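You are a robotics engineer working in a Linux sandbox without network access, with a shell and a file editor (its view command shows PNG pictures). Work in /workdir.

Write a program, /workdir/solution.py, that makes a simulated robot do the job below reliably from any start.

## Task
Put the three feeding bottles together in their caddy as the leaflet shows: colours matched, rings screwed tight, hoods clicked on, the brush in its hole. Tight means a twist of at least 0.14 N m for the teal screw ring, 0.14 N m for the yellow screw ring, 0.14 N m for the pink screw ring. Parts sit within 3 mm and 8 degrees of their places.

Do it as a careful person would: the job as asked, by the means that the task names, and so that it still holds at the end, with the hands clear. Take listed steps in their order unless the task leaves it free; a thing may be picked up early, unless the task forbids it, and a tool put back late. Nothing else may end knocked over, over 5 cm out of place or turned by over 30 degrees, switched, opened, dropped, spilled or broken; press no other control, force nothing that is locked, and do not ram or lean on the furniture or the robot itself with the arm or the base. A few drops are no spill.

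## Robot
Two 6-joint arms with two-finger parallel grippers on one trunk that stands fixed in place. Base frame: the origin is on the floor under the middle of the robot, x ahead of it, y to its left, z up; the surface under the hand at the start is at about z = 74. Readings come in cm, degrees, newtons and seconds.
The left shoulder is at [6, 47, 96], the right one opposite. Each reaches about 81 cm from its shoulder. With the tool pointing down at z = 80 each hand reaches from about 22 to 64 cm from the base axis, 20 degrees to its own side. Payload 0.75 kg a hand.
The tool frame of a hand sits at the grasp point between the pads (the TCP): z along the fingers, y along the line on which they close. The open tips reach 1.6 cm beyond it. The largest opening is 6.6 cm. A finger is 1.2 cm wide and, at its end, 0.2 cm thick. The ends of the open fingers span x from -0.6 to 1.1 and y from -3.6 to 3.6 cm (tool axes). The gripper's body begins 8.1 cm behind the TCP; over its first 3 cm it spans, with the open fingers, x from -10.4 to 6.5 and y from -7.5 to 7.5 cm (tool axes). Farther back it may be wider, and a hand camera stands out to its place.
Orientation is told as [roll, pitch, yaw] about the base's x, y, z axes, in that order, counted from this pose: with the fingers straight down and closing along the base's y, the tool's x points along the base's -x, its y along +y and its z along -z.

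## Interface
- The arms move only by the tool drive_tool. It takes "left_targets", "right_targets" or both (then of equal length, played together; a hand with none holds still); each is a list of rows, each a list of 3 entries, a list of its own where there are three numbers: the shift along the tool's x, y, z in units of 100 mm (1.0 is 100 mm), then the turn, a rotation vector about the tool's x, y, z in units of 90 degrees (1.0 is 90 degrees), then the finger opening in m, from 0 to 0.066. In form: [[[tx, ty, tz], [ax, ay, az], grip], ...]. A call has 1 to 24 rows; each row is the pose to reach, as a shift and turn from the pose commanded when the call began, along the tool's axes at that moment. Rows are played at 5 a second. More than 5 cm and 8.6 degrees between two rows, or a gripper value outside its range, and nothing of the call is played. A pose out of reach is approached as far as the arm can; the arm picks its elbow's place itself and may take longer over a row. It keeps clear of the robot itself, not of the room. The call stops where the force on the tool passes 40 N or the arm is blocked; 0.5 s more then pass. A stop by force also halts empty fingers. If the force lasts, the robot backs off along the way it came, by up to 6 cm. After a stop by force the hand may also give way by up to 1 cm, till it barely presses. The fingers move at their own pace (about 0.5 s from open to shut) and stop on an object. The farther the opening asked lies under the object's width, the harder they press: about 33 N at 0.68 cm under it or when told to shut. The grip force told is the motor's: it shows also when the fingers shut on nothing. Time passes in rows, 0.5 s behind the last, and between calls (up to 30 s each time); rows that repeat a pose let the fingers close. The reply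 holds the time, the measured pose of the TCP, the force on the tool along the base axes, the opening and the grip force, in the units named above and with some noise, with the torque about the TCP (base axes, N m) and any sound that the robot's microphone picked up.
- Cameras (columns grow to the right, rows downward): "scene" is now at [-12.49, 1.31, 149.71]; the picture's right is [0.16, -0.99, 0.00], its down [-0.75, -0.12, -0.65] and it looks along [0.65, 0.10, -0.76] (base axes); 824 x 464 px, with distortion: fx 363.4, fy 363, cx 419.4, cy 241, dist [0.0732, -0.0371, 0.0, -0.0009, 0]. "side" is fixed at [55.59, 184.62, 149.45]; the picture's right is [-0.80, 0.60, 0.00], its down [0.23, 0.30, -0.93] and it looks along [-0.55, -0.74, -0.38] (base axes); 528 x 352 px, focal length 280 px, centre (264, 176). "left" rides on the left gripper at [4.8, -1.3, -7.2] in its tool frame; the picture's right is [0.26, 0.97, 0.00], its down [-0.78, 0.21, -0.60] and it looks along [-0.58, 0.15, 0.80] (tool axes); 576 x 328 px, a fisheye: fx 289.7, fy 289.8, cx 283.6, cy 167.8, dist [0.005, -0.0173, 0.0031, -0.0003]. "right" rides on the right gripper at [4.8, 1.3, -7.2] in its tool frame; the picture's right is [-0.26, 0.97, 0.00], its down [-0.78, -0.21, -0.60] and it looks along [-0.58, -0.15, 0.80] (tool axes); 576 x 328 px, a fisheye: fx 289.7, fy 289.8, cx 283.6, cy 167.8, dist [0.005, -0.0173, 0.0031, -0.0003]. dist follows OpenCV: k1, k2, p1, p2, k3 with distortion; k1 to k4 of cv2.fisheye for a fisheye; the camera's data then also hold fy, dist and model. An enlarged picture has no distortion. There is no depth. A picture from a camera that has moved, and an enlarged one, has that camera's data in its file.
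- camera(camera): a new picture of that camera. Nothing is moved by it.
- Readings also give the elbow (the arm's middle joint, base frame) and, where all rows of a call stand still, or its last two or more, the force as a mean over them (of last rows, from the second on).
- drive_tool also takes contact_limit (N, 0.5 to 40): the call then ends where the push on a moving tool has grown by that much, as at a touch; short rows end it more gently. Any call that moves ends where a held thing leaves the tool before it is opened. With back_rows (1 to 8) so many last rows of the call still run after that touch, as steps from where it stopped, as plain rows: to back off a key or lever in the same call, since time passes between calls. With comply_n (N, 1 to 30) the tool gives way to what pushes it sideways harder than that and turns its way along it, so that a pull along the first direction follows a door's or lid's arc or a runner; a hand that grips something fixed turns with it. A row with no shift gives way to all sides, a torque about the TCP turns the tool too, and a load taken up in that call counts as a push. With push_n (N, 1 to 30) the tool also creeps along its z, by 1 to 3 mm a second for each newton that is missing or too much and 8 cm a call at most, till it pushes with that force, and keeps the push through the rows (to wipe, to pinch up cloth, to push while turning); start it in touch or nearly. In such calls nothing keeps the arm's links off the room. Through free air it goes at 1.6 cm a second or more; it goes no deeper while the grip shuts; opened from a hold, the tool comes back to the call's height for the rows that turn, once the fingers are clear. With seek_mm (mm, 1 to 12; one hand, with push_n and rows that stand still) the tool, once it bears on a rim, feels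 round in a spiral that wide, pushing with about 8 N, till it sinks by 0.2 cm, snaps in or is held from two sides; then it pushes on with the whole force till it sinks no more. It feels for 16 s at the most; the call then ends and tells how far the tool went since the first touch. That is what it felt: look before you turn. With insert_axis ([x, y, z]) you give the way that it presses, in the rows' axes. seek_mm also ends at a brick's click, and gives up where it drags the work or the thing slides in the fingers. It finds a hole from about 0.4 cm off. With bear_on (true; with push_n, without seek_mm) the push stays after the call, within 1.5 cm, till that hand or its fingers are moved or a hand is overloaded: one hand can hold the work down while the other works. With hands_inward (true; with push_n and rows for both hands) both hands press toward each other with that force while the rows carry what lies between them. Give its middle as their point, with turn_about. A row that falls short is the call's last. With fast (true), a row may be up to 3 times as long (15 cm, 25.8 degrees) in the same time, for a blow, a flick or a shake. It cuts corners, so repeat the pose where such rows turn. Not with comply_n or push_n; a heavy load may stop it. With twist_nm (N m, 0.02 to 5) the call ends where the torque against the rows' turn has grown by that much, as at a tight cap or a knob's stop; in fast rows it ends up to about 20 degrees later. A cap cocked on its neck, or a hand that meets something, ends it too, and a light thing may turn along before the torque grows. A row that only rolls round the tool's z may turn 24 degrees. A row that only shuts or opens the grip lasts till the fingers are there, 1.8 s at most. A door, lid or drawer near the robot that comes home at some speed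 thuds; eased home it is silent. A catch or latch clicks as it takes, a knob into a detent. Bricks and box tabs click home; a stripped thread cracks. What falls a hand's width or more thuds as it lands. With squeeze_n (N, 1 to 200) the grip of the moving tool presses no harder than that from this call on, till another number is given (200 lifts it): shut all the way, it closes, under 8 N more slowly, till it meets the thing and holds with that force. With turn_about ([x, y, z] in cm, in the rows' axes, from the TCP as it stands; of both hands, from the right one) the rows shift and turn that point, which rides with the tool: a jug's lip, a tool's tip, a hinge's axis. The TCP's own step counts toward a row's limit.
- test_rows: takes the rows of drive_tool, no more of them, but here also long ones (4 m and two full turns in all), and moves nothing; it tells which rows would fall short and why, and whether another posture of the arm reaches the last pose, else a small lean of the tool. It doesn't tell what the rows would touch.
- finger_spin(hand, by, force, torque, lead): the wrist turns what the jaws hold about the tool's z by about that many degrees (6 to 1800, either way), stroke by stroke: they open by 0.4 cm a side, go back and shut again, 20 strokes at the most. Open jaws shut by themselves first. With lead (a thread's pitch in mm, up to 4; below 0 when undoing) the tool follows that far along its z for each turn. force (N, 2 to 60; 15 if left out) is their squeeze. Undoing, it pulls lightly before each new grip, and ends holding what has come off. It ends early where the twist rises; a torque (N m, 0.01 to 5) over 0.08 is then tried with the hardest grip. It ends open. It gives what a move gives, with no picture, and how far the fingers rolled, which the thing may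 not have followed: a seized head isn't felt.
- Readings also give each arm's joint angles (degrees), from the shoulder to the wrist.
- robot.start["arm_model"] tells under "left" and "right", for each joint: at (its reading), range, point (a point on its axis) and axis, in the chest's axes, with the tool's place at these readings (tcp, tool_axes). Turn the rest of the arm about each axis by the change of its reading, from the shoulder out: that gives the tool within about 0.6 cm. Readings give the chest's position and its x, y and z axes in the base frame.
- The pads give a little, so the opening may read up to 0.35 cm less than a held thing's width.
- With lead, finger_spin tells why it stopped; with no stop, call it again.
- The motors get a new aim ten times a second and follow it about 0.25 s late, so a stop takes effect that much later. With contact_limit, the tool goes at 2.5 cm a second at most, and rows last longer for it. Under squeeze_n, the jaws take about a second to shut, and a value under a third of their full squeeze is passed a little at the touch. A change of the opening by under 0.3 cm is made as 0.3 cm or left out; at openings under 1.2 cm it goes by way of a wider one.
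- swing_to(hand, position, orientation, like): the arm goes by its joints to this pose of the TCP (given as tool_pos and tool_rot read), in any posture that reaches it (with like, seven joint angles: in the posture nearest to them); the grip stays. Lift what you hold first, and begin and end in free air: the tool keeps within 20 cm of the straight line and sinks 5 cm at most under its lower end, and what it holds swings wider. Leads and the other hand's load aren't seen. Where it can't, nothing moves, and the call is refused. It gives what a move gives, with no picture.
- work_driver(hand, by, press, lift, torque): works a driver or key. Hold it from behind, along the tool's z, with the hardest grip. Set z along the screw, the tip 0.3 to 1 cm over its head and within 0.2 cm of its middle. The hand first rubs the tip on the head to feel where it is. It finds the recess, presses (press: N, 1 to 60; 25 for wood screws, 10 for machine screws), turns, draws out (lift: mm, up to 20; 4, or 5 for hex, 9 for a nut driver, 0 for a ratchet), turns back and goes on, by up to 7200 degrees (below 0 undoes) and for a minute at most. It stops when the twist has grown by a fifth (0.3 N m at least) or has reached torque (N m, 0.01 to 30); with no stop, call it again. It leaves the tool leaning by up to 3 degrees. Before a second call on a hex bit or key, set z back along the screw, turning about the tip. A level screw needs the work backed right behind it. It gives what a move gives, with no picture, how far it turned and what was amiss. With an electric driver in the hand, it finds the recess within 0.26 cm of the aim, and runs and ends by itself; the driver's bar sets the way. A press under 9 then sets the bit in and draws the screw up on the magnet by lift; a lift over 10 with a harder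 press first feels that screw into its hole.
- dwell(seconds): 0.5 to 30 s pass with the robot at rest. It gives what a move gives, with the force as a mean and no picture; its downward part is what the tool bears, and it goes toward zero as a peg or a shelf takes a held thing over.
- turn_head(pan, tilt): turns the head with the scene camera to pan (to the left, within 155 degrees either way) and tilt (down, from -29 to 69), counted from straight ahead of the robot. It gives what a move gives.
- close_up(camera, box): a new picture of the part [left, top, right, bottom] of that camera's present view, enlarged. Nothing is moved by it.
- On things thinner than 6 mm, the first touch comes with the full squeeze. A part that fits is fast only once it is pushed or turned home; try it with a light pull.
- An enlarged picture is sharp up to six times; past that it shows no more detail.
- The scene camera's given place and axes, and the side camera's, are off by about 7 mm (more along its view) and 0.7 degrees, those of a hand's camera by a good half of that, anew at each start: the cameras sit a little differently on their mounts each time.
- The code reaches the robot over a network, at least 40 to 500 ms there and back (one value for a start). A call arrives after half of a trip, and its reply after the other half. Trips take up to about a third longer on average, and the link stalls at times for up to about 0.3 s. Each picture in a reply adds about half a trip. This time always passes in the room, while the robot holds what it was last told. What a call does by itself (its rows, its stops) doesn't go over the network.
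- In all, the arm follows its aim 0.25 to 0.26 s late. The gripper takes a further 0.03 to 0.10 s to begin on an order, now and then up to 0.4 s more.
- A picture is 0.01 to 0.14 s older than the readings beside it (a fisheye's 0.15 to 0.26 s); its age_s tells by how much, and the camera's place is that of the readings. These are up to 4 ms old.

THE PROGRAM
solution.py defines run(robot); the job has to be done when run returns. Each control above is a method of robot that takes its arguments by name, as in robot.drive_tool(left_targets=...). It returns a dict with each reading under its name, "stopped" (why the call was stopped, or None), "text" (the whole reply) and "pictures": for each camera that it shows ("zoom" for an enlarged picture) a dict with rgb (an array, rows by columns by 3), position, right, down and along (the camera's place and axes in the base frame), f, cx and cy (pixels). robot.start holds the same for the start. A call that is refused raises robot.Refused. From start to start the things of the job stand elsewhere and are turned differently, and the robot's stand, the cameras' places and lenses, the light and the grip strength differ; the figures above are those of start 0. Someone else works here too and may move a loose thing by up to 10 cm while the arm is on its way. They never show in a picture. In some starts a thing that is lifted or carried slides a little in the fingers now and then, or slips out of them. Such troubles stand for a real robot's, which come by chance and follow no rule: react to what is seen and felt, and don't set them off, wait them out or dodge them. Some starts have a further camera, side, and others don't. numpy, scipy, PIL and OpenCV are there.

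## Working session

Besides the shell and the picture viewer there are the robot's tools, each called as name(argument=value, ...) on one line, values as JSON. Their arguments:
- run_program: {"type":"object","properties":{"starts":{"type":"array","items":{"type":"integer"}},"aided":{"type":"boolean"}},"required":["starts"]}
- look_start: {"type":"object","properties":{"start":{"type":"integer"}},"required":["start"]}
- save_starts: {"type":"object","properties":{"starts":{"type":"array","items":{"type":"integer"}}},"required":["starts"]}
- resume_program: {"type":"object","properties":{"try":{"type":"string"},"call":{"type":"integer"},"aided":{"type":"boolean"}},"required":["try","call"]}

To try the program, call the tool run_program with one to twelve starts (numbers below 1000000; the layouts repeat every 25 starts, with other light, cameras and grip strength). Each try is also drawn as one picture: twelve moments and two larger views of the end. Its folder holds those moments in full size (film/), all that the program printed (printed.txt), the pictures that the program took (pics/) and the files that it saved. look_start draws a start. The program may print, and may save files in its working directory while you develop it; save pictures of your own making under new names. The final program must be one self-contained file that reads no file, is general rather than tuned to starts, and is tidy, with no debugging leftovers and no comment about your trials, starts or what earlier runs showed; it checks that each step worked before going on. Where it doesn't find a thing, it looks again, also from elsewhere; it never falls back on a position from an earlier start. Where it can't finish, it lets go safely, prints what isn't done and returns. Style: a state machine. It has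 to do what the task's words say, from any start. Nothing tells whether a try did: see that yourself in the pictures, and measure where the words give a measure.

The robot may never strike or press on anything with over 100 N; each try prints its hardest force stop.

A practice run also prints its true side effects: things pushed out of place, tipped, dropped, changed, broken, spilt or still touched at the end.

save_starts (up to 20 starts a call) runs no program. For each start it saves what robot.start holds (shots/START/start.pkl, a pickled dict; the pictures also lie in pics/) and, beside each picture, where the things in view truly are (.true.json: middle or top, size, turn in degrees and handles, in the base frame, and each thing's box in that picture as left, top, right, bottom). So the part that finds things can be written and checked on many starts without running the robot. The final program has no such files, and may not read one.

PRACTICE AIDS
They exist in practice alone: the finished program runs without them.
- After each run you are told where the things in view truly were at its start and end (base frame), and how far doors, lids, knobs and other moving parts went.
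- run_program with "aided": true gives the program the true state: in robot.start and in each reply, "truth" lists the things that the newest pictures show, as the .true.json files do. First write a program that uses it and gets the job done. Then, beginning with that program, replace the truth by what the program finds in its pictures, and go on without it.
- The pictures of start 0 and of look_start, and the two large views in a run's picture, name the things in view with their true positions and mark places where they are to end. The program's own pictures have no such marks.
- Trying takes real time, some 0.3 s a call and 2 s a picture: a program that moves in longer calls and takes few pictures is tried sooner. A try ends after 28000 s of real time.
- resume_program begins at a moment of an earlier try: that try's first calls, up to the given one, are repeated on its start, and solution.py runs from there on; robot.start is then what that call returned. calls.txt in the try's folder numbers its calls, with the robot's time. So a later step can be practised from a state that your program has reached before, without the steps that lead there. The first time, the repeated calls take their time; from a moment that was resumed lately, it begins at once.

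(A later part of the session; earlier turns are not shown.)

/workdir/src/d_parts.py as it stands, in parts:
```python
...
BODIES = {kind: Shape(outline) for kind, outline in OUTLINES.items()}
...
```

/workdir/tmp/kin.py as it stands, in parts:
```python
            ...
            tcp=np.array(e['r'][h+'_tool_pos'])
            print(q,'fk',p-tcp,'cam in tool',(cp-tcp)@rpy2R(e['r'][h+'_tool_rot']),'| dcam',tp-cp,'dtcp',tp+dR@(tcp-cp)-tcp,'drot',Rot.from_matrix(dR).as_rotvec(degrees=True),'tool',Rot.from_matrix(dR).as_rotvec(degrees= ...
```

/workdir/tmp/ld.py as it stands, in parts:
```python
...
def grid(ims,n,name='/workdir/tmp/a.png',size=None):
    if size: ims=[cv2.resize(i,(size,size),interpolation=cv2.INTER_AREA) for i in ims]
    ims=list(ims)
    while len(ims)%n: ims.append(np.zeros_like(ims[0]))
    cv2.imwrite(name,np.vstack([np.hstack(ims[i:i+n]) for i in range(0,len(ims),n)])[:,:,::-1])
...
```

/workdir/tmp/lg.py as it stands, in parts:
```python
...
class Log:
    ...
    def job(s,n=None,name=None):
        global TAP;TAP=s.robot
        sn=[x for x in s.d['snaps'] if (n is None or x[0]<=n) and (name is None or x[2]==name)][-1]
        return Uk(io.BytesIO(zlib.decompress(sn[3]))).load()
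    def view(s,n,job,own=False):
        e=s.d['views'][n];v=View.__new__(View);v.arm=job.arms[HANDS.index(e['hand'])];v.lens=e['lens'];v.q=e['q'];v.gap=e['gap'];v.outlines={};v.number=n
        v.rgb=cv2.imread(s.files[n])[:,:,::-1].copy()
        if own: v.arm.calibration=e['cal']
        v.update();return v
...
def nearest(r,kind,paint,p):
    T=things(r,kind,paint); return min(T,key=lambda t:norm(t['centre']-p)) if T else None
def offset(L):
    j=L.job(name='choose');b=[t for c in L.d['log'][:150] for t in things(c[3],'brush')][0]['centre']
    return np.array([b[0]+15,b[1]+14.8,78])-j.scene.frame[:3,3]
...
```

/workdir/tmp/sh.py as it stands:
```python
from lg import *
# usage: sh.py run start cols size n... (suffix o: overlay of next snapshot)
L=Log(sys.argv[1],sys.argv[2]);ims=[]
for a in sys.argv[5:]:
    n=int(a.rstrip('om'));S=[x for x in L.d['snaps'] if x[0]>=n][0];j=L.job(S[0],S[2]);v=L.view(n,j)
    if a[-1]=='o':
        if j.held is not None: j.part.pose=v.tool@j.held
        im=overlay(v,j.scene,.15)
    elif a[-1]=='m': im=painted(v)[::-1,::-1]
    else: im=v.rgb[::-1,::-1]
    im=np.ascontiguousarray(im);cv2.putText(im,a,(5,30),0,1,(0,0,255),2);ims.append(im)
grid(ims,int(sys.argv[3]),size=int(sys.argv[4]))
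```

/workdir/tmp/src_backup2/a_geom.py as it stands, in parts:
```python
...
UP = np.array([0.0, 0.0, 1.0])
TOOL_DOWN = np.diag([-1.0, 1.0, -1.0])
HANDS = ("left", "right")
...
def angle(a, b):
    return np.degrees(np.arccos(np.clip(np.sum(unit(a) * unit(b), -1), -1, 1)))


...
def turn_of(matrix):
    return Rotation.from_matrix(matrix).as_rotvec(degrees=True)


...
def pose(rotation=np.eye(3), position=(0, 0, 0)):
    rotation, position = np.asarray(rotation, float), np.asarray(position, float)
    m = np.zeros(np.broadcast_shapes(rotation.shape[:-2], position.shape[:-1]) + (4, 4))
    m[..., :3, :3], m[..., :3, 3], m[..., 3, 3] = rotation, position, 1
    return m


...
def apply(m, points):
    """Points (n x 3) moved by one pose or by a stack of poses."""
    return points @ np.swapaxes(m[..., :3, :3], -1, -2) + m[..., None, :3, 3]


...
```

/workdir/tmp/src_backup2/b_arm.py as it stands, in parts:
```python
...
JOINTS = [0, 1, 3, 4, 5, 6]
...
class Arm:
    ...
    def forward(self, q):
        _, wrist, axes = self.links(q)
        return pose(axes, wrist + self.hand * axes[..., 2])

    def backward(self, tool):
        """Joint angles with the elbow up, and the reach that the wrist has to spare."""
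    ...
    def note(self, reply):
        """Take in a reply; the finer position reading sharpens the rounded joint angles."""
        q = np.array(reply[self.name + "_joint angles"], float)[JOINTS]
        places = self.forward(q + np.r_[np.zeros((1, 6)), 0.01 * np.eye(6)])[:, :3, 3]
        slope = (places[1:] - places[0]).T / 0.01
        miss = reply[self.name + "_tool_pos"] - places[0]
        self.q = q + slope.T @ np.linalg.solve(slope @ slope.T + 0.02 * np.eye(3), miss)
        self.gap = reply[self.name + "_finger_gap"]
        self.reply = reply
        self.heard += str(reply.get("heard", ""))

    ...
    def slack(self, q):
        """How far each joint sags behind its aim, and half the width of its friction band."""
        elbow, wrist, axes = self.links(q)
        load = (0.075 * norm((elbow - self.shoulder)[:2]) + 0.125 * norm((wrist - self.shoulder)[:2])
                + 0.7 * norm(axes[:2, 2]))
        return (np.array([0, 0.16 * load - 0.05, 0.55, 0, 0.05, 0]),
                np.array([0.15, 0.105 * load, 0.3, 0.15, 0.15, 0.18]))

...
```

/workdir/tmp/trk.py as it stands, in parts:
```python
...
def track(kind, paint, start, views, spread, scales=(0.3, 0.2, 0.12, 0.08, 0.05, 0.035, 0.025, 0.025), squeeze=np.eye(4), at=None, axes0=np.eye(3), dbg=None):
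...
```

```bash
cd /workdir/tmp; export OMP_NUM_THREADS=1 OPENBLAS_NUM_THREADS=1; cat > t29.py <<'E'
from trk import *
# seated checks right after release
for st in range(4):
    L=Log(18,st);off=offset(L);S=L.d['snaps']
    for i,s in enumerate(S):
        if s[2]!='release': continue
        j=L.job(s[0],'release');p=j.part
        if j.hole is None: continue
        ns=[n for n in L.d['views'] if s[0]<n<=S[i+1][0]]
        if not ns: continue
        v=L.view(ns[0],j);seat=j.place
        c=apply(seat,BODIES[p.kind].centre[None])[0]+off
        t=nearest(L.calls[ns[0]][3],p.kind,p.paint,c)
        a,sa=track(p.kind,p.paint,seat,[v],(.4,.4,.4,5,5,5))
        print(st,ns[0],p,'true',t['centre']-c,t['tilt'],'fit',apply(a,BODIES[p.kind].centre[None])[0]+off-c,f'{angle(a[:3,2],UP):.1f} sh {sa:.2f}')
E
python3 t29.py
```

```text
0 212 teal bottle true [ 0.04  0.1  -0.  ] 0 fit [ 0.14 -0.02 -0.05] 1.6 sh 0.36
0 241 yellow bottle true [ 0.   0.1 -0. ] 0 fit [ 0.   -0.03  0.05] 1.0 sh 0.42
0 277 pink bottle true [-0.04 -0.   -0.  ] 0 fit [ 0.06 -0.08  0.12] 2.2 sh 0.32
0 314 purple vent true [ 0.14  0.1  -0.05] 0 fit [ 0.03  0.14 -0.02] 0.3 sh 0.58
0 347 purple vent true [ 0.2  -0.   -0.05] 0 fit [ 0.15 -0.03 -0.12] 1.0 sh 0.71
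0 375 purple vent true [ 0.06 -0.   -0.05] 0 fit [ 0.01 -0.05  0.01] 0.4 sh 0.61
0 424 tan teat true [ 0.   -0.   -0.01] 0 fit [ 0.04  0.12 -0.11] 0.8 sh 0.85
0 463 tan teat true [ 0.14 -0.1  -0.01] 0 fit [ 0.11 -0.14 -0.11] 0.2 sh 0.83
0 514 tan teat true [ 0.16 -0.1  -0.01] 0 fit [ 0.16 -0.21 -0.05] 0.4 sh 0.86
0 549 teal ring true [ 0.14  0.1  -0.01] 0 fit [ 0.07  0.09 -0.08] 0.3 sh 0.73
0 715 yellow ring true [ 0.   -0.1  -0.01] 0 fit [-0.05 -0.03 -0.03] 0.4 sh 0.80
0 860 pink ring true [-0.04  0.1  -0.01] 0 fit [-0.02  0.16 -0.02] 0.2 sh 0.76
0 1094 yellow hood true [0.16 0.05 0.08] 0 fit [ 0.06 -0.06  0.01] 1.6 sh 0.47
0 1146 pink hood true [ 0.16  0.05 -0.12] 0 fit [ 0.16  0.06 -0.04] 1.1 sh 0.50
1 205 teal bottle true [-0.  -0.1 -0. ] 0 fit [ 0.1  -0.11 -0.06] 1.5 sh 0.34
1 238 yellow bottle true [ 0.   0.1 -0. ] 0 fit [ 0.01 -0.03 -0.  ] 0.3 sh 0.41
1 270 pink bottle true [ 0.1 -0.1 -0. ] 0 fit [ 0.29 -0.09  0.  ] 1.3 sh 0.42
1 307 purple vent true [ 0.1   0.   -0.05] 0 fit [ 0.06 -0.05 -0.03] 0.3 sh 0.44
1 340 purple vent true [ 0.    0.1  -0.05] 0 fit [ 0.06 -0.02 -0.04] 0.2 sh 0.50
1 372 purple vent true [ 0.1   0.1  -0.05] 0 fit [ 0.15  0.01 -0.06] 0.3 sh 0.50
1 446 tan teat true [ 0.1   0.1  -0.01] 0 fit [ 0.17  0.25 -0.1 ] 0.9 sh 0.76
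1 481 tan teat true [ 0.1   0.1  -0.01] 0 fit [ 0.15 -0.01 -0.1 ] 0.8 sh 0.75
1 543 tan teat true [ 0.1  -0.1  -0.01] 0 fit [ 0.17 -0.21 -0.16] 0.5 sh 0.79
1 616 teal ring true [ 0.1   0.   -0.01] 0 fit [ 0.09 -0.09 -0.12] 0.2 sh 0.78
1 745 yellow ring true [ 0.    0.1  -0.01] 0 fit [ 0.04  0.09 -0.07] 0.0 sh 0.70
1 930 pink ring true [-0.2   0.1  -0.01] 0 fit [-0.18  0.11 -0.06] 0.2 sh 0.74
1 1123 teal hood true [ 0.21 -0.01 -0.09] 0 fit [ 0.2  -0.12 -0.16] 1.4 sh 0.43
1 1174 yellow hood true [ 0.15  0.09 -0.09] 0 fit [ 0.24  0.12 -0.06] 1.2 sh 0.50
1 1213 pink hood true [ 0.08 -0.01 -0.09] 0 fit [ 0.09  0.09 -0.08] 0.7 sh 0.48
1 1274 orange brush true [ 0.11 -0.01  0.08] 0 fit [0.24 0.12 0.  ] 3.9 sh 0.61
2 207 teal bottle true [ 0.09  0.   -0.  ] 0 fit [ 0.09 -0.13 -0.02] 2.2 sh 0.36
2 538 yellow bottle true [ 0.1  0.  -0. ] 0 fit [0.12 0.06 0.03] 0.6 sh 0.39
2 569 pink bottle true [ 0.31  0.1  -0.  ] 0 fit [ 0.16  0.18 -0.04] 0.6 sh 0.43
2 643 purple vent true [ 0.19  0.2  -0.05] 0 fit [ 0.23  0.04 -0.05] 0.1 sh 0.52
2 673 purple vent true [ 0.1   0.1  -0.05] 0 fit [ 0.23 -0.07 -0.06] 0.9 sh 0.42
2 709 purple vent true [ 0.21  0.1  -0.05] 0 fit [ 0.24  0.07 -0.11] 0.1 sh 0.65
2 769 tan teat true [ -6.61  -6.2  -12.61] 112 fit [-0.  0. -0.] 0.0 sh 0.00
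2 824 tan teat true [ 0.2   0.1  -0.01] 0 fit [ 0.22  0.23 -0.14] 1.0 sh 0.86
2 941 tan teat true [ 0.39  0.1  -0.01] 0 fit [ 0.48  0.1  -0.11] 0.7 sh 0.81
3 184 teal bottle true [-0.05 -0.1  -0.  ] 0 fit [ 0.12 -0.13 -0.07] 1.6 sh 0.34
3 217 yellow bottle true [ 0.1 -0.  -0. ] 0 fit [ 0.28  0.01 -0.02] 0.7 sh 0.45
3 251 pink bottle true [ 0.15 -0.1  -0.  ] 0 fit [ 0.24 -0.1  -0.01] 1.4 sh 0.39
3 292 purple vent true [ 0.05  0.1  -0.05] 0 fit [ 0.14  0.05 -0.03] 0.4 sh 0.48
3 322 purple vent true [ 0.1  -0.   -0.05] 0 fit [ 0.1  -0.09 -0.02] 0.4 sh 0.44
3 355 purple vent true [-0.75  0.9   0.75] 12 fit [-0.15  0.34  0.37] 8.9 sh 0.38
3 488 tan teat true [ 0.15  0.1  -0.01] 0 fit [ 0.07  0.12 -0.21] 0.5 sh 0.92
3 567 tan teat true [0.2  1.   0.49] 21 fit [0.35 0.36 0.14] 7.0 sh 0.26
3 666 tan teat true [-0.55  0.4   0.49] 19 fit [-0.43  0.29  0.38] 17.0 sh 0.67
3 772 yellow ring true [ 0.2   0.1  -0.01] 0 fit [0.16 0.08 0.03] 0.2 sh 0.69
3 983 pink ring true [ 0.05  0.1  -0.01] 0 fit [-0.06  0.11 -0.03] 0.4 sh 0.76
```

```bash
cd /workdir; awk -F'[][ ]' '$2>=336 && $2<=360' runs/018_start3/notes.txt | cut -c1-190; cd tmp; cat tr.py; python3 tr.py 18 3 vent 58,-2,88 342 356
```

```text
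[338 617s] in hand [ 5.55 -0.1   6.27] [-0.71  0.01 -0.71] moved [ 0.21 -0.1   0.1 ] 0.6 share 0.87 cover 0.94 gap 1.99
[338 617s] STATE carry purple vent
[342 628s] in hand [ 5.55 -0.1   6.44] [-0.72  0.02 -0.69] moved [0.   0.   0.17] 1.0 share 0.79 cover 0.94 gap 1.99
[342 628s] STATE lower purple vent
[351 638s] peck -0.3 miss 0.15 lag -0.04 [ 0.11 -0.02 -0.04] [-3.1, 3.2, 4.7]
[351 638s] STATE release purple vent
[355 644s] in place? purple vent [-0.11  0.07  0.36] across 0.21 tilt 4.7 share 0.53 cover 0.87 sight 0.88
[355 644s] STATE choose purple vent
[355 644s] STATE review purple vent
from lg import *
L=Log(sys.argv[1],sys.argv[2]);kind=sys.argv[3];p=np.array(eval(sys.argv[4]),float);print(offset(L))
for n in range(int(sys.argv[5]),int(sys.argv[6])+1):
    c=L.calls[n];r=c[3];t=nearest(r,kind,None,p)
    print(n,c[1],[ (r[h+'_tool_pos'],r[h+'_finger_gap'],r[h+'_contact_force']) for h in HANDS if h+'_targets' in c[2]],t and (t['centre'],t['tilt']),r.get('heard',''))
[ 0.19  0.33 -0.16]
342 close_up [] ([58.5, -1.7, 91.4], 1) 
343 drive_tool [([57.9, -1.31, 96.13], 1.99, [14.8, -13.7, 0.3])] ([58.4, -1.6, 91.6], 1) 
344 drive_tool [([57.8, -1.3, 90.11], 1.99, [1.2, -0.4, 2.7])] ([58.4, -1.6, 85.5], 0) 
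345 drive_tool [([57.9, -1.25, 89.68], 1.99, [-7.5, 7.6, 0.3])] ([58.5, -1.5, 85.1], 0) 
346 drive_tool [([57.98, -1.27, 89.76], 1.99, [-7.1, 7.7, -0.6])] ([58.5, -1.5, 85.2], 0) 
347 drive_tool [([57.85, -1.42, 90.03], 1.99, [1.3, -0.6, -5.0])] ([58.4, -1.6, 85.5], 0) 
348 drive_tool [([57.95, -1.41, 90.17], 1.99, [9.9, -9.8, -1.6])] ([58.5, -1.6, 85.6], 0) 
349 drive_tool [([58.03, -1.33, 90.1], 1.99, [12.2, -11.4, -1.1])] ([58.6, -1.6, 85.5], 1) 
350 drive_tool [([57.98, -1.23, 89.84], 1.99, [13.2, -12.0, -2.4])] ([58.5, -1.5, 85.3], 0) 
351 drive_tool [([57.99, -1.38, 88.61], 1.99, [-3.1, 3.2, 4.7])] ([58.5, -1.6, 84.0], 0) 
352 drive_tool [([57.99, -1.39, 88.52], 3.86, [1.0, -0.6, 4.6])] ([58.5, -1.6, 84.1], 0) 
353 drive_tool [([54.33, 2.01, 93.61], 3.86, [9.4, -8.8, -1.9])] ([57.7, -0.8, 84.8], 12) 
354 dwell [] ([57.7, -0.8, 84.8], 12) 
355 close_up [] ([57.7, -0.8, 84.8], 12) 
356 drive_tool [([45.14, 13.88, 102.41], 3.86, [6.2, -5.4, -0.1])] ([57.7, -0.8, 84.8], 12) 
```

```bash
cd /workdir/tmp; python3 sh.py 18 3 3 500 338 342 355; awk -F'[][ ]' '$2>=575 && $2<=594' ../runs/018_start2/notes.txt | cut -c1-190; python3 tr.py 18 2 vent 42,29,79 584 594
```

```text
[576 919s] caddy [array([ 0.07,  0.07, -0.04]), array([ 0.09,  0.05, -0.04])]
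[576 919s] in place? teal bottle [-0.01 -0.09  0.02] across 0.09 tilt 2.7 share 0.34 cover 0.93 sight 1.14
[576 919s] in place? yellow bottle [ 0.   -0.1   0.09] across 0.14 tilt 1.9 share 0.29 cover 0.91 sight 1.10
[576 919s] in place? pink bottle [0.07 0.04 0.16] across 0.16 tilt 1.7 share 0.36 cover 0.96 sight 1.19
[576 919s] STATE choose pink bottle
[576 919s] move purple vent left 35 0 2.1 hole 0 [53.64  0.26 80.32]
[576 919s] STATE inspect purple vent
[580 930s] follow purple vent [43.82 28.82 74.1 ] [-0. -0.  1.] moved [-0.11 -0.03  0.03] share 0.74 cover 0.95 sight 1.00
[583 935s] follow purple vent [43.81 28.92 74.07] [ 0. -0.  1.] moved [ 0.    0.1  -0.03] share 0.74 cover 0.93 sight 1.00
[583 935s] STATE take purple vent
[586 938s] follow purple vent [43.81 28.93 74.06] [ 0. -0.  1.] moved [ 0.    0.01 -0.01] share 0.74 cover 0.97 sight 1.00
[593 948s] gripped 0.0 of 2.1 miss 0.09 [ 0.06  0.16 -0.2 ]
[593 948s] SETBACK the fingers missed the purple vent
[593 948s] STATE recover purple vent
[-0.14  0.04 -0.02]
584 drive_tool [([45.26, 27.18, 85.26], 3.88, [12.9, -6.6, -2.7])] ([43.8, 28.9, 77.7], 0) 
585 dwell [] ([43.8, 28.9, 77.7], 0) 
586 close_up [] ([43.8, 28.9, 77.7], 0) 
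587 drive_tool [([45.19, 27.35, 85.2], 3.88, [0.0, -0.6, 2.3])] ([43.8, 28.9, 77.7], 0) 
588 drive_tool [([45.12, 27.4, 85.03], 3.88, [11.3, -5.6, -2.5])] ([43.8, 28.9, 77.7], 0) 
589 drive_tool [([44.06, 28.52, 82.69], 3.88, [6.7, -5.1, -3.6])] ([43.8, 28.9, 77.7], 0) 
590 drive_tool [([43.93, 28.62, 82.76], 3.88, [-6.6, 4.0, 0.9])] ([43.8, 28.9, 77.7], 0) 
591 drive_tool [([43.84, 28.63, 82.22], 3.88, [1.0, -0.6, 2.4])] ([43.5, 29.1, 77.8], 6) 
592 drive_tool [([43.86, 28.75, 82.27], 3.88, [-8.7, 4.8, 2.5])] ([43.6, 29.3, 75.3], 76) 
593 drive_tool [([43.92, 28.82, 82.21], 0.0, [-2.6, 2.1, 1.4])] ([43.6, 29.3, 75.3], 76) 
594 dwell [] ([43.6, 29.3, 75.3], 76) 
```

View /workdir/tmp/a.png

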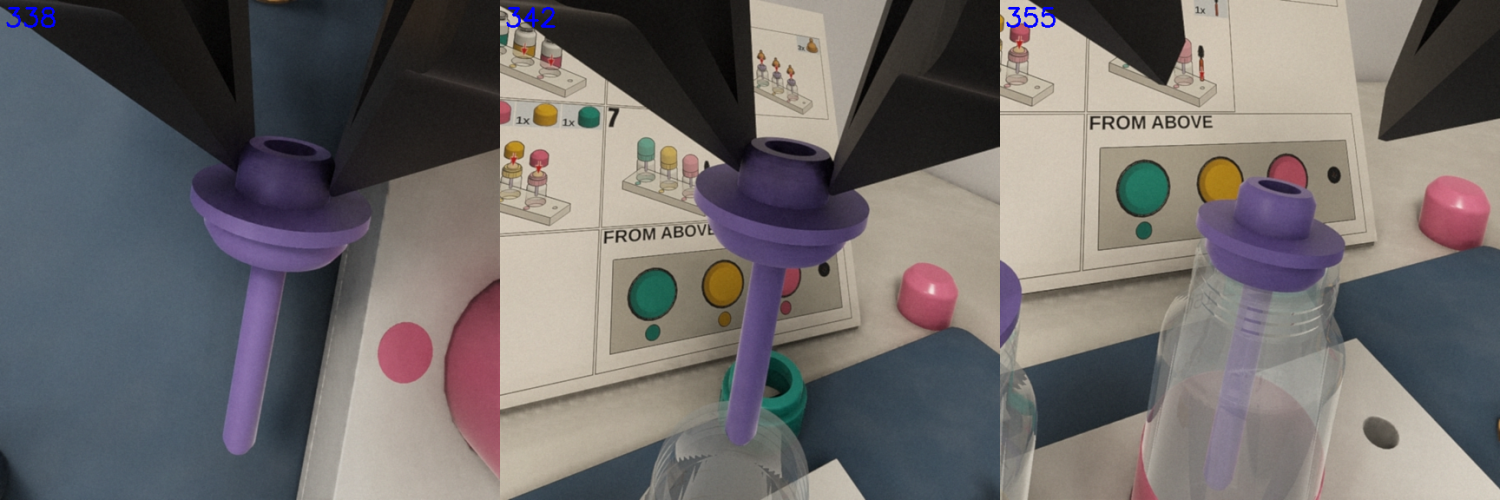

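```bash
cd /workdir/tmp; export OMP_NUM_THREADS=1 OPENBLAS_NUM_THREADS=1; cat > t30.py <<'E'
from lg import *
import matplotlib; matplotlib.use('Agg'); import matplotlib.pyplot as plt
fig,ax=plt.subplots(4,4,figsize=(18,13))
for st in range(4):
    L=Log(sys.argv[1],st);j=L.job(name='choose');A=L.d['aims'];rows=[]
    for (n0,h0,a0,q0,_),(n,h,a,q,r) in zip(A,A[1:]):
        if h!=h0 or n!=n0+1 or r: continue
        k=L.calls[n][2][h+'_targets'];arm=j.arms[HANDS.index(h)];sag,band=arm.slack(q)
        rows.append(np.r_[k,h=='left',q-q0,a+sag-q,band,a+sag-q0])
    R=np.array(rows);S=R[R[:,0]==1]
    for c,jn in enumerate((0,1,2,4)):
        for hand,col in((1,'r'),(0,'b')):
            s=S[S[:,1]==hand];ax[st,c].plot(s[:,20+jn]/s[:,14+jn],s[:,2+jn]/s[:,14+jn],col+'.',ms=4)
        ax[st,c].plot([-3,-1,1,3],[-2,0,0,2],'k-',lw=.5);ax[st,c].set_xlim(-3,3);ax[st,c].set_ylim(-2,2);ax[st,c].set_title(f'start {st} joint {jn} band {np.median(S[:,14+jn]):.2f}')
plt.tight_layout();plt.savefig('a.png',dpi=85)
E
python3 t30.py 18 2>&1 | tail -3; grep -h gripped ../runs/018_start[01]/notes.txt | cut -d' ' -f3- | head -40
```

```text
    import matplotlib; matplotlib.use('Agg'); import matplotlib.pyplot as plt
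    ^^^^^^^^^^^^^^^^^
ModuleNotFoundError: No module named 'matplotlib'
gripped 0.63 of 0.8 miss 0.08 [0.09 0.08 0.03]
gripped 5.22 of 5.4 miss 0.07 [ 0.06 -0.02  0.1 ]
gripped 5.22 of 5.4 miss 0.03 [0.09 0.02 0.04]
gripped 5.25 of 5.4 miss 0.02 [ 0.16 -0.07  0.05]
gripped 1.96 of 2.1 miss 0.03 [ 0.11 -0.05  0.05]
gripped 1.96 of 2.1 miss 0.11 [-0.09 -0.07 -0.07]
gripped 1.96 of 2.1 miss 0.09 [ 0.06 -0.04  0.08]
gripped 2.52 of 2.96 miss 0.01 [-0.01  0.08 -0.01]
gripped 2.52 of 2.96 miss 0.08 [-0.07 -0.02  0.05]
gripped 2.59 of 2.96 miss 0.09 [-0.02 -0.05  0.13]
gripped 5.03 of 5.16 miss 0.04 [ 0.16  0.06 -0.04]
gripped 5.0 of 5.16 miss 0.03 [-0.   -0.03 -0.05]
gripped 5.0 of 5.16 miss 0.05 [-0.01  0.11 -0.  ]
gripped 5.07 of 5.16 miss 0.02 [-0.02  0.05  0.19]
gripped 5.0 of 5.1 miss 0.22 [ 0.13 -0.01 -0.21]
gripped 4.96 of 5.1 miss 0.04 [-0.08 -0.03  0.05]
gripped 4.96 of 5.1 miss 0.04 [-0.    0.03 -0.04]
gripped 3.8 of 4.0 miss 0.02 [ 0.17 -0.01  0.04]
gripped 5.23 of 5.4 miss 0.07 [0.02 0.02 0.01]
gripped 5.27 of 5.4 miss 0.08 [ 0.04 -0.07 -0.01]
gripped 5.19 of 5.4 miss 0.08 [-0.09 -0.08 -0.03]
gripped 1.97 of 2.1 miss 0.08 [0.04 0.01 0.09]
gripped 1.97 of 2.1 miss 0.09 [-0.01 -0.07 -0.01]
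gripped 1.95 of 2.1 miss 0.22 [0.19 0.15 0.13]
gripped 3.57 of 2.96 miss 0.05 [-0.02 -0.05 -0.37]
gripped 2.48 of 2.96 miss 0.07 [0.05 0.19 0.03]
gripped 2.5 of 2.96 miss 0.08 [ 0.1  -0.02  0.  ]
gripped 2.56 of 2.96 miss 0.05 [0.07 0.08 0.04]
gripped 5.0 of 5.16 miss 0.10 [0.06 0.17 0.06]
gripped 5.04 of 5.16 miss 0.02 [ 0.07  0.16 -0.01]
gripped 5.04 of 5.16 miss 0.05 [ 0.08  0.01 -0.14]
gripped 5.0 of 5.16 miss 0.06 [0.03 0.17 0.1 ]
gripped 5.0 of 5.1 miss 0.07 [0.02 0.12 0.01]
gripped 4.94 of 5.1 miss 0.09 [0.28 0.02 0.05]
gripped 4.91 of 5.1 miss 0.10 [ 0.03  0.1  -0.17]
gripped 4.96 of 5.1 miss 0.08 [ 0.05 -0.11 -0.1 ]
gripped 1.05 of 1.2 miss 0.07 [ 0.05 -0.15  0.15]
```

```bash
cd /workdir/tmp; export OMP_NUM_THREADS=1 OPENBLAS_NUM_THREADS=1; cat > pl.py <<'E'
import numpy as np,cv2
def panel(series,xl,yl,title,size=(400,300),lines=()):
    im=np.full((size[1],size[0],3),255,np.uint8)
    f=lambda x,y:np.c_[(np.asarray(x,float)-xl[0])/(xl[1]-xl[0])*size[0],(yl[1]-np.asarray(y,float))/(yl[1]-yl[0])*size[1]].round().astype(np.int32)
    for x,y in [(xl,(0,0)),((0,0),yl),*lines]: cv2.polylines(im,[f(x,y)],False,(170,170,170),1)
    for x,y,c in series:
        for p in f(x,y): cv2.circle(im,tuple(int(v) for v in p),2,c,-1)
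    cv2.putText(im,f'{title} x{xl} y{yl}',(4,14),0,.42,(0,0,0));cv2.rectangle(im,(0,0),(size[0]-1,size[1]-1),(0,0,0));return im
E
cat > t30.py <<'E'
from lg import *
from pl import *
ims=[]
for st in range(4):
    L=Log(sys.argv[1],st);j=L.job(name='choose');A=L.d['aims'];rows=[]
    for (n0,h0,a0,q0,_),(n,h,a,q,r) in zip(A,A[1:]):
        if h!=h0 or n!=n0+1 or r: continue
        k=L.calls[n][2][h+'_targets'];arm=j.arms[HANDS.index(h)];sag,band=arm.slack(q)
        rows.append(np.r_[k,h=='left',q-q0,a+sag-q,band,a+sag-q0])
    R=np.array(rows);S=R[R[:,0]==1]
    for c,jn in enumerate((0,1,2,4)):
        ims.append(panel([(s[:,20+jn]/s[:,14+jn],s[:,2+jn]/s[:,14+jn],col) for hand,col in((1,(255,0,0)),(0,(0,0,255))) for s in [S[S[:,1]==hand]]],(-3,3),(-2,2),f'st{st} j{jn} band {np.median(S[:,14+jn]):.2f}',lines=[([-3,-1,1,3],[-2,0,0,2])]))
grid(ims,4)
E
python3 t30.py 18 2>&1 | tail -3
```

```text
(no output)
```

View /workdir/tmp/a.png

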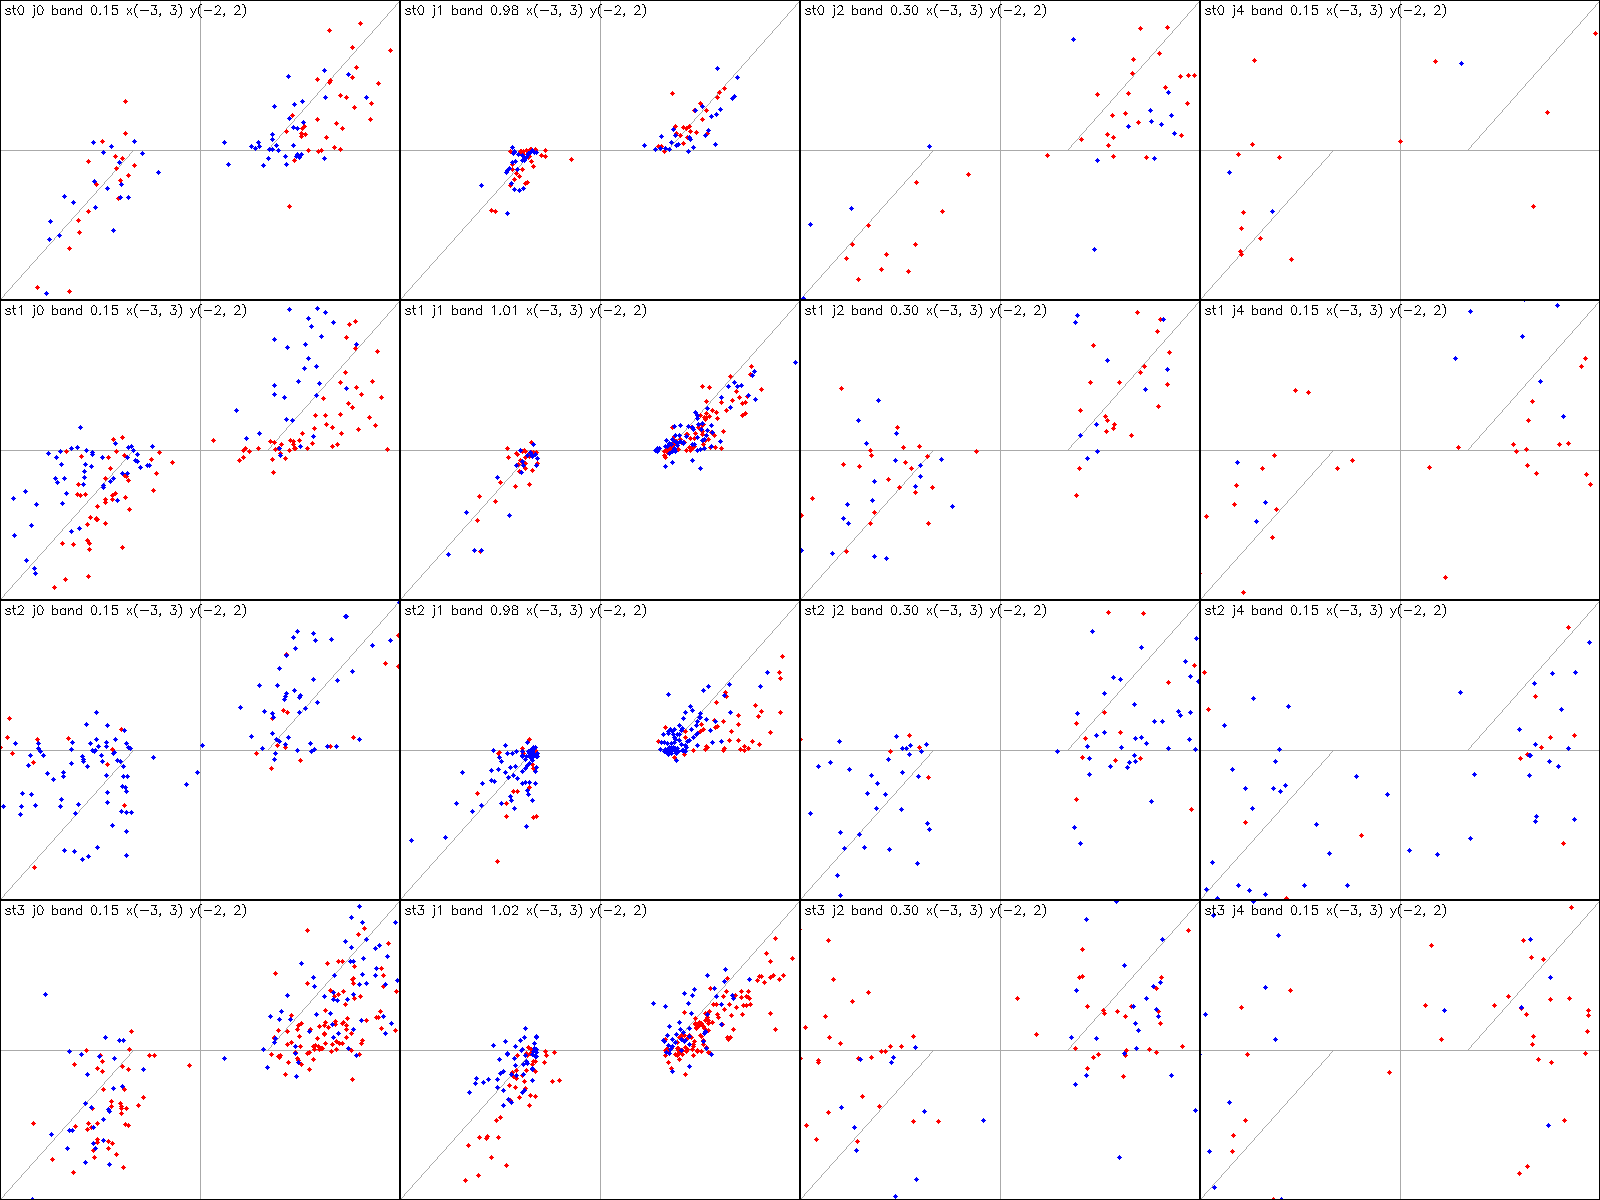

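```bash
cd /workdir/tmp; export OMP_NUM_THREADS=1 OPENBLAS_NUM_THREADS=1; cat > t31.py <<'E'
from lg import *
D=[]
for st in range(4):
    L=Log(sys.argv[1],st);j=L.job(name='choose');A=L.d['aims'];S=L.d['snaps'];sn=np.array([s[0] for s in S])
    for h,arm in zip(HANDS,j.arms):
        B=[a for a in A if a[1]==h];rows=[]
        for (n0,h0,a0,q0,_),(n,_,a,q,r) in zip(B,B[1:]):
            state=S[np.searchsorted(sn,n)-1][2]
            k=L.calls[n][2][h+'_targets'];sag,band=arm.slack(q)
            lead=a+sag-q
            rows.append((n,k,state,q-q0,lead,band,q,a-a0))
        D.append((st,h,rows))
pickle.dump(D,open('fr.pkl','wb'))
for jn in range(6):
    out=[]
    for gs,gb in [(0,0),(.3,0),(.6,0),(.9,0),(.3,.05),(.5,.05),(.5,.15),(.7,.1),(.3,.2)]:
        E=[];E1=[]
        for st,h,rows in D:
            ds=db=0
            for n,k,state,dq,lead,band,q,da in rows:
                if state in('screw','press') or abs(dq[jn])<[.06,.08,.1,.15,.15,.15][jn]: continue
                if k>1 and not(k<=12 and state in('take','lower') and k!=4): continue
                s=np.sign(dq[jn]);e=lead[jn]-ds-s*(band[jn]+db)
                if abs(e)>1.0: continue
                (E if k==1 else E1).append(e);ds+=gs*e;db+=gb*e*s
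        out.append(f'{np.median(np.abs(E))*1.48:.3f}/{np.median(np.abs(E1))*1.48:.3f}')
    print(jn,len(E),len(E1),out)
for st,h,rows in D:
    o=[]
    for jn in (0,1,2,3,4,5):
        r=np.array([(np.sign(dq[jn]),lead[jn],band[jn]) for n,k,state,dq,lead,band,q,da in rows if k==1 and state in('take','lower') and abs(dq[jn])>.07])
        if len(r)>5:
            p,m=np.median(r[r[:,0]>0,1]),np.median(r[r[:,0]<0,1]);o.append(f'{(p+m)/2:+.2f}/{(p-m)/2:.2f}')
    print(st,h,o)
E
python3 t31.py 18 2>&1 | tail -16
```

```text
Traceback (most recent call last):
  File "/workdir/tmp/t31.py", line 9, in <module>
    k=L.calls[n][2][h+'_targets'];sag,band=arm.slack(q)
      ~~~~~~~~~~~~~^^^^^^^^^^^^^^
KeyError: 'right_targets'
```

```bash
cd /workdir/tmp; export OMP_NUM_THREADS=1 OPENBLAS_NUM_THREADS=1; sed -i "s/B=\[a for a in A if a\[1\]==h\]/B=[a for a in A if a[1]==h and not a[4]]/" t31.py; python3 t31.py 18 2>&1 | tail -16
```

```text
0 418 254 ['0.116/0.118', '0.089/0.116', '0.106/0.129', '0.123/0.146', '0.091/0.110', '0.096/0.115', '0.097/0.114', '0.102/0.125', '0.091/0.106']
1 504 395 ['0.234/0.309', '0.194/0.270', '0.205/0.284', '0.213/0.287', '0.204/0.256', '0.212/0.265', '0.223/0.271', '0.221/0.278', '0.219/0.265']
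2 558 381 ['0.412/0.375', '0.346/0.387', '0.384/0.443', '0.359/0.462', '0.324/0.356', '0.356/0.397', '0.379/0.391', '0.369/0.405', '0.358/0.374']
3 336 312 ['0.301/0.299', '0.292/0.284', '0.317/0.326', '0.350/0.345', '0.260/0.229', '0.285/0.233', '0.283/0.256', '0.303/0.244', '0.278/0.234']
4 565 409 ['0.327/0.347', '0.300/0.355', '0.304/0.368', '0.332/0.384', '0.302/0.349', '0.312/0.360', '0.322/0.369', '0.329/0.378', '0.313/0.376']
5 471 343 ['0.311/0.354', '0.297/0.349', '0.351/0.376', '0.398/0.407', '0.245/0.266', '0.251/0.295', '0.258/0.292', '0.274/0.334', '0.254/0.275']
0 left ['+0.04/0.14', '+0.03/0.84', '+0.11/0.27', '+0.05/0.13', '+0.07/0.19', '+0.11/0.09']
0 right ['-0.01/0.14', '-0.00/0.97', '+0.10/0.58', '+0.06/0.03', '-0.10/0.31', '+0.02/0.00']
1 left ['+0.07/0.13', '+0.05/0.97', '-0.06/0.48', '-0.01/0.07', '+0.05/0.21', '+0.10/0.08']
1 right ['-0.06/0.11', '+0.10/0.98', '-0.29/0.22', '+0.07/0.09', '+0.18/0.13', '-0.11/0.07']
2 left ['-0.25/0.24', '+0.40/0.97', '-0.35/0.62', '-0.02/0.03', '+0.29/0.12', '-0.33/0.14']
2 right ['-0.07/0.14', '+0.00/0.95', '+0.17/0.40', '-0.10/0.20', '+0.04/0.19', '-0.03/0.13']
3 left ['+0.10/0.13', '+0.19/0.91', '-0.23/0.44', '-0.09/0.08', '+0.11/0.15', '+0.16/0.10']
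3 right ['+0.02/0.11', '+0.12/0.99', '+0.30/0.42', '+0.06/0.07', '-0.10/0.25', '+0.01/0.06']
```

```bash
cd /workdir/tmp; export OMP_NUM_THREADS=1 OPENBLAS_NUM_THREADS=1; cat > t32.py <<'E'
from lg import *
from pl import *
L=Log(18,int(sys.argv[1]));j=L.job(name='choose');A=[a for a in L.d['aims'] if int(sys.argv[2])<=a[0]<=int(sys.argv[3])]
for (n0,h0,a0,q0,_),(n,h,a,q,r) in zip(A,A[1:]):
    arm=j.arms[HANDS.index(h)];sag,band=arm.slack(q)
    print(n,L.calls[n][2][h+'_targets'],'da',a-a0,'dq',q-q0,'lead',a+sag-q)
E
python3 t32.py 3 340 352; python3 t32.py 2 584 593; python3 t32.py 1 565 578
```

```text
343 1 da [ 0.12 -3.81  4.53 -0.46 -3.35  0.52] dq [-0.02 -1.89  4.12 -0.1  -3.18  0.1 ] lead [ 0.17 -0.85  0.24 -0.27 -0.25  0.36]
344 9 da [ 0.01  4.29  7.13 -0.21 -9.41  0.27] dq [ 0.08  2.2   7.34 -0.5  -9.37  0.7 ] lead [ 0.1   1.25  0.03  0.02 -0.29 -0.07]
345 1 da [-0.26  0.39 -0.75  0.    0.    0.  ] dq [-0.15  0.4   0.03  0.41 -0.36 -0.4 ] lead [-0.01  1.24 -0.75 -0.38  0.07  0.33]
346 1 da [ 0.23  0.   -0.59  0.    0.63  0.14] dq [-0.02  0.14 -0.4  -0.1   0.21  0.2 ] lead [ 0.23  1.1  -0.94 -0.28  0.48  0.26]
347 1 da [ 0.12 -2.14 -0.08 -0.16  0.25  0.21] dq [ 0.23  0.01 -0.69 -0.41  0.97  0.4 ] lead [ 0.12 -1.06 -0.32 -0.03 -0.24  0.08]
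348 1 da [-0.34  0.    0.71  0.27 -0.14 -0.38] dq [-0.08 -0.03 -0.07  0.1  -0.17 -0.2 ] lead [-0.14 -1.02  0.46  0.14 -0.21 -0.1 ]
349 1 da [ 0.   -0.11  0.63  0.   -0.52  0.  ] dq [-0.11 -0.04  0.28  0.1  -0.4  -0.1 ] lead [-0.03 -1.09  0.81  0.04 -0.32 -0.  ]
350 1 da [ 0.28 -0.16  0.59 -0.33 -0.43  0.38] dq [-0.   -0.06  0.56 -0.2  -0.36  0.2 ] lead [ 0.25 -1.19  0.83 -0.1  -0.39  0.18]
351 5 da [-0.02  3.11  0.71  0.45 -2.11 -0.62] dq [ 0.05  0.89  0.89  0.11 -2.2  -0.4 ] lead [ 0.18  1.04  0.65  0.24 -0.3  -0.04]
352 4 da [0. 0. 0. 0. 0. 0.] dq [ 0.02  0.06  0.09 -0.1  -0.2   0.3 ] lead [ 0.16  0.98  0.56  0.34 -0.1  -0.34]
587 1 da [-0.09  1.74  0.53  0.    0.    0.  ] dq [-0.01 -0.19  0.56 -0.31 -0.24  0.  ] lead [-0.2   1.22  0.44 -0.02  0.32  0.03]
588 1 da [ 0.36 -2.19  0.86  0.   -1.2   0.29] dq [-0.04 -0.23  0.7   0.08 -0.68  0.  ] lead [ 0.2  -0.74  0.6  -0.11 -0.2   0.32]
589 6 da [-0.91 -0.88  6.78  0.29 -5.56  0.41] dq [-0.6  -1.36  7.31  0.2  -6.32  0.7 ] lead [-0.11 -0.3   0.08 -0.02  0.56  0.03]
590 1 da [ 0.29  1.79 -0.57 -0.28  0.71 -0.34] dq [ 0.01  0.05 -0.   -0.1   0.53 -0.2 ] lead [ 0.16  1.45 -0.49 -0.21  0.74 -0.11]
591 1 da [ 0.    0.18  1.14  0.   -1.42  0.  ] dq [ 0.06  0.29  0.55 -0.01 -0.91 -0.1 ] lead [ 0.1   1.34  0.1  -0.2   0.23 -0.01]
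592 1 da [-0.27  0.32 -1.14  0.    1.09  0.32] dq [-0.11  0.3  -0.46 -0.11  0.71  0.1 ] lead [-0.06  1.36 -0.58 -0.09  0.61  0.22]
593 4 da [0. 0. 0. 0. 0. 0.] dq [-0.05  0.17 -0.16 -0.17  0.09  0.1 ] lead [-0.01  1.19 -0.42  0.08  0.53  0.12]
570 1 da [ 0.06  0.79 -2.19 -0.71  2.22  0.43] dq [ 0.01  0.64 -1.57 -0.2   2.14  0.3 ] lead [ 0.15  1.01 -0.43 -0.27  0.2   0.08]
571 4 da [ 0.    2.38  0.84  0.52 -2.91 -0.65] dq [ 0.13  2.28  0.48  0.01 -2.84 -0.4 ] lead [ 0.03  1.12 -0.07  0.25  0.12 -0.17]
572 1 da [-0.27  0.24 -0.49  0.    0.   -0.15] dq [-0.03  0.49 -0.42 -0.01  0.18 -0.2 ] lead [-0.21  0.87 -0.14  0.25 -0.06 -0.12]
573 1 da [-0.08 -1.85 -0.33  0.    0.52  0.  ] dq [-0.16 -0.06 -0.04  0.21  0.36 -0.3 ] lead [-0.13 -0.92 -0.43  0.04  0.1   0.18]
574 1 da [ 0.32  1.85 -0.5   0.    0.45  0.12] dq [ 0.11 -0.2  -0.44 -0.1   0.47  0.4 ] lead [ 0.08  1.14 -0.49  0.14  0.08 -0.09]
575 1 da [-0.27  0.19  0.92  0.   -0.56 -0.19] dq [ 0.01  0.27  0.11  0.   -0.19  0.  ] lead [-0.2   1.06  0.33  0.14 -0.3  -0.28]
576 1 da [-0.07  0.   -0.8   0.    0.61  0.  ] dq [-0.16  0.03  0.07  0.09  0.14 -0.2 ] lead [-0.12  1.03 -0.54  0.05  0.18 -0.08]
577 1 da [ 0.34  0.11 -0.57  0.    0.45  0.41] dq [ 0.14  0.11 -0.58  0.01  0.34  0.3 ] lead [ 0.08  1.04 -0.53  0.04  0.29  0.03]
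578 3 da [ 0.04  0.31  1.75 -0.22 -2.31 -0.3 ] dq [ 0.04  0.13  0.63 -0.01 -1.29 -0.2 ] lead [ 0.08  1.21  0.58 -0.17 -0.73 -0.07]
```

```bash
cd /workdir/tmp; export OMP_NUM_THREADS=1 OPENBLAS_NUM_THREADS=1; cat > t33.py <<'E'
from lg import *
L=Log(18,1);j=L.job(name='choose');R=[];C=[]
for n,e in L.d['views'].items():
    r=L.calls[n-1][3];h=e['hand'];arm=j.arms[HANDS.index(h)]
    if L.calls[n-1][1]!='dwell': continue
    q=np.array(r[h+'_joint angles'])[JOINTS];arm.note(r);T=arm.forward(e['q'])
    rot=Rotation.from_euler('xyz',r[h+'_tool_rot'],degrees=True).as_matrix()@TOOL_DOWN
    q2=arm.backward(pose(rot,r[h+'_tool_pos']))[0]
    R.append(np.r_[q-e['q'],arm.q-e['q'],q2-e['q'],r[h+'_tool_pos']-T[:3,3],turn_of(rot@T[:3,:3].T)])
    r0=L.calls[n-2][3]
    if h+'_tool_pos' in r0: C.append(np.array(r[h+'_tool_pos'])-r0[h+'_tool_pos'])
R=np.array(R);np.set_printoptions(precision=3)
print((1.48*np.median(abs(R-np.median(R,0)),0)).reshape(-1,6));print(np.median(R,0).reshape(-1,6));print('creep in dwell',np.mean(C,0),np.std(C,0))
print(L.calls[566][3]['text'])
E
python3 t33.py
```

```text
[[0.055 0.058 0.093 0.073 0.072 0.077]
 [0.034 0.059 0.078 0.074 0.074 0.077]
 [0.041 0.07  0.117 0.091 0.109 0.09 ]
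 [0.03  0.02  0.019 0.075 0.046 0.05 ]]
[[-0.016 -0.02   0.028  0.024 -0.019 -0.033]
 [-0.013 -0.016  0.02   0.022 -0.024 -0.033]
 [-0.013 -0.019  0.039  0.028 -0.034  0.004]
 [-0.002 -0.009  0.006 -0.029 -0.007 -0.01 ]]
creep in dwell [-0.001  0.002 -0.   ] [0.023 0.021 0.038]
time: 883.2
left_tool_pos: [28.24, 47.58, 112.1]
left_tool_rot: [2.2, -1.1, 1.9]
left_contact_force: [0.9, 0.4, 1.1]
left_torque: [0.0, -0.03, -0.02]
left_finger_gap: 4.79
left_grasp_force: 0.0
left_joint angles: [0.5, -25.3, 0.0, 103.0, -2.3, 101.3, 1.9]
left_elbow: [-1.39, 47.1, 125.7]
right_tool_pos: [52.86, -2.17, 92.74]
right_tool_rot: [2.0, -37.2, 45.9]
right_contact_force: [0.6, 0.2, 2.2]
right_torque: [-0.06, 0.18, -0.02]
right_finger_gap: 5.0
right_grasp_force: 19.0
right_joint angles: [42.5, 39.4, 0.0, 63.7, 6.2, 40.2, -7.5]
right_elbow: [23.4, -31.01, 115.39]
right joints allow a turn about the tool's z of: [180.0, -160.0]
chest position: [0.01, 0.01, 96.02]
chest axes: [[1.0, 0.0, 0.0], [0.0, 1.0, 0.0], [0.0, 0.0, 1.0]]
```

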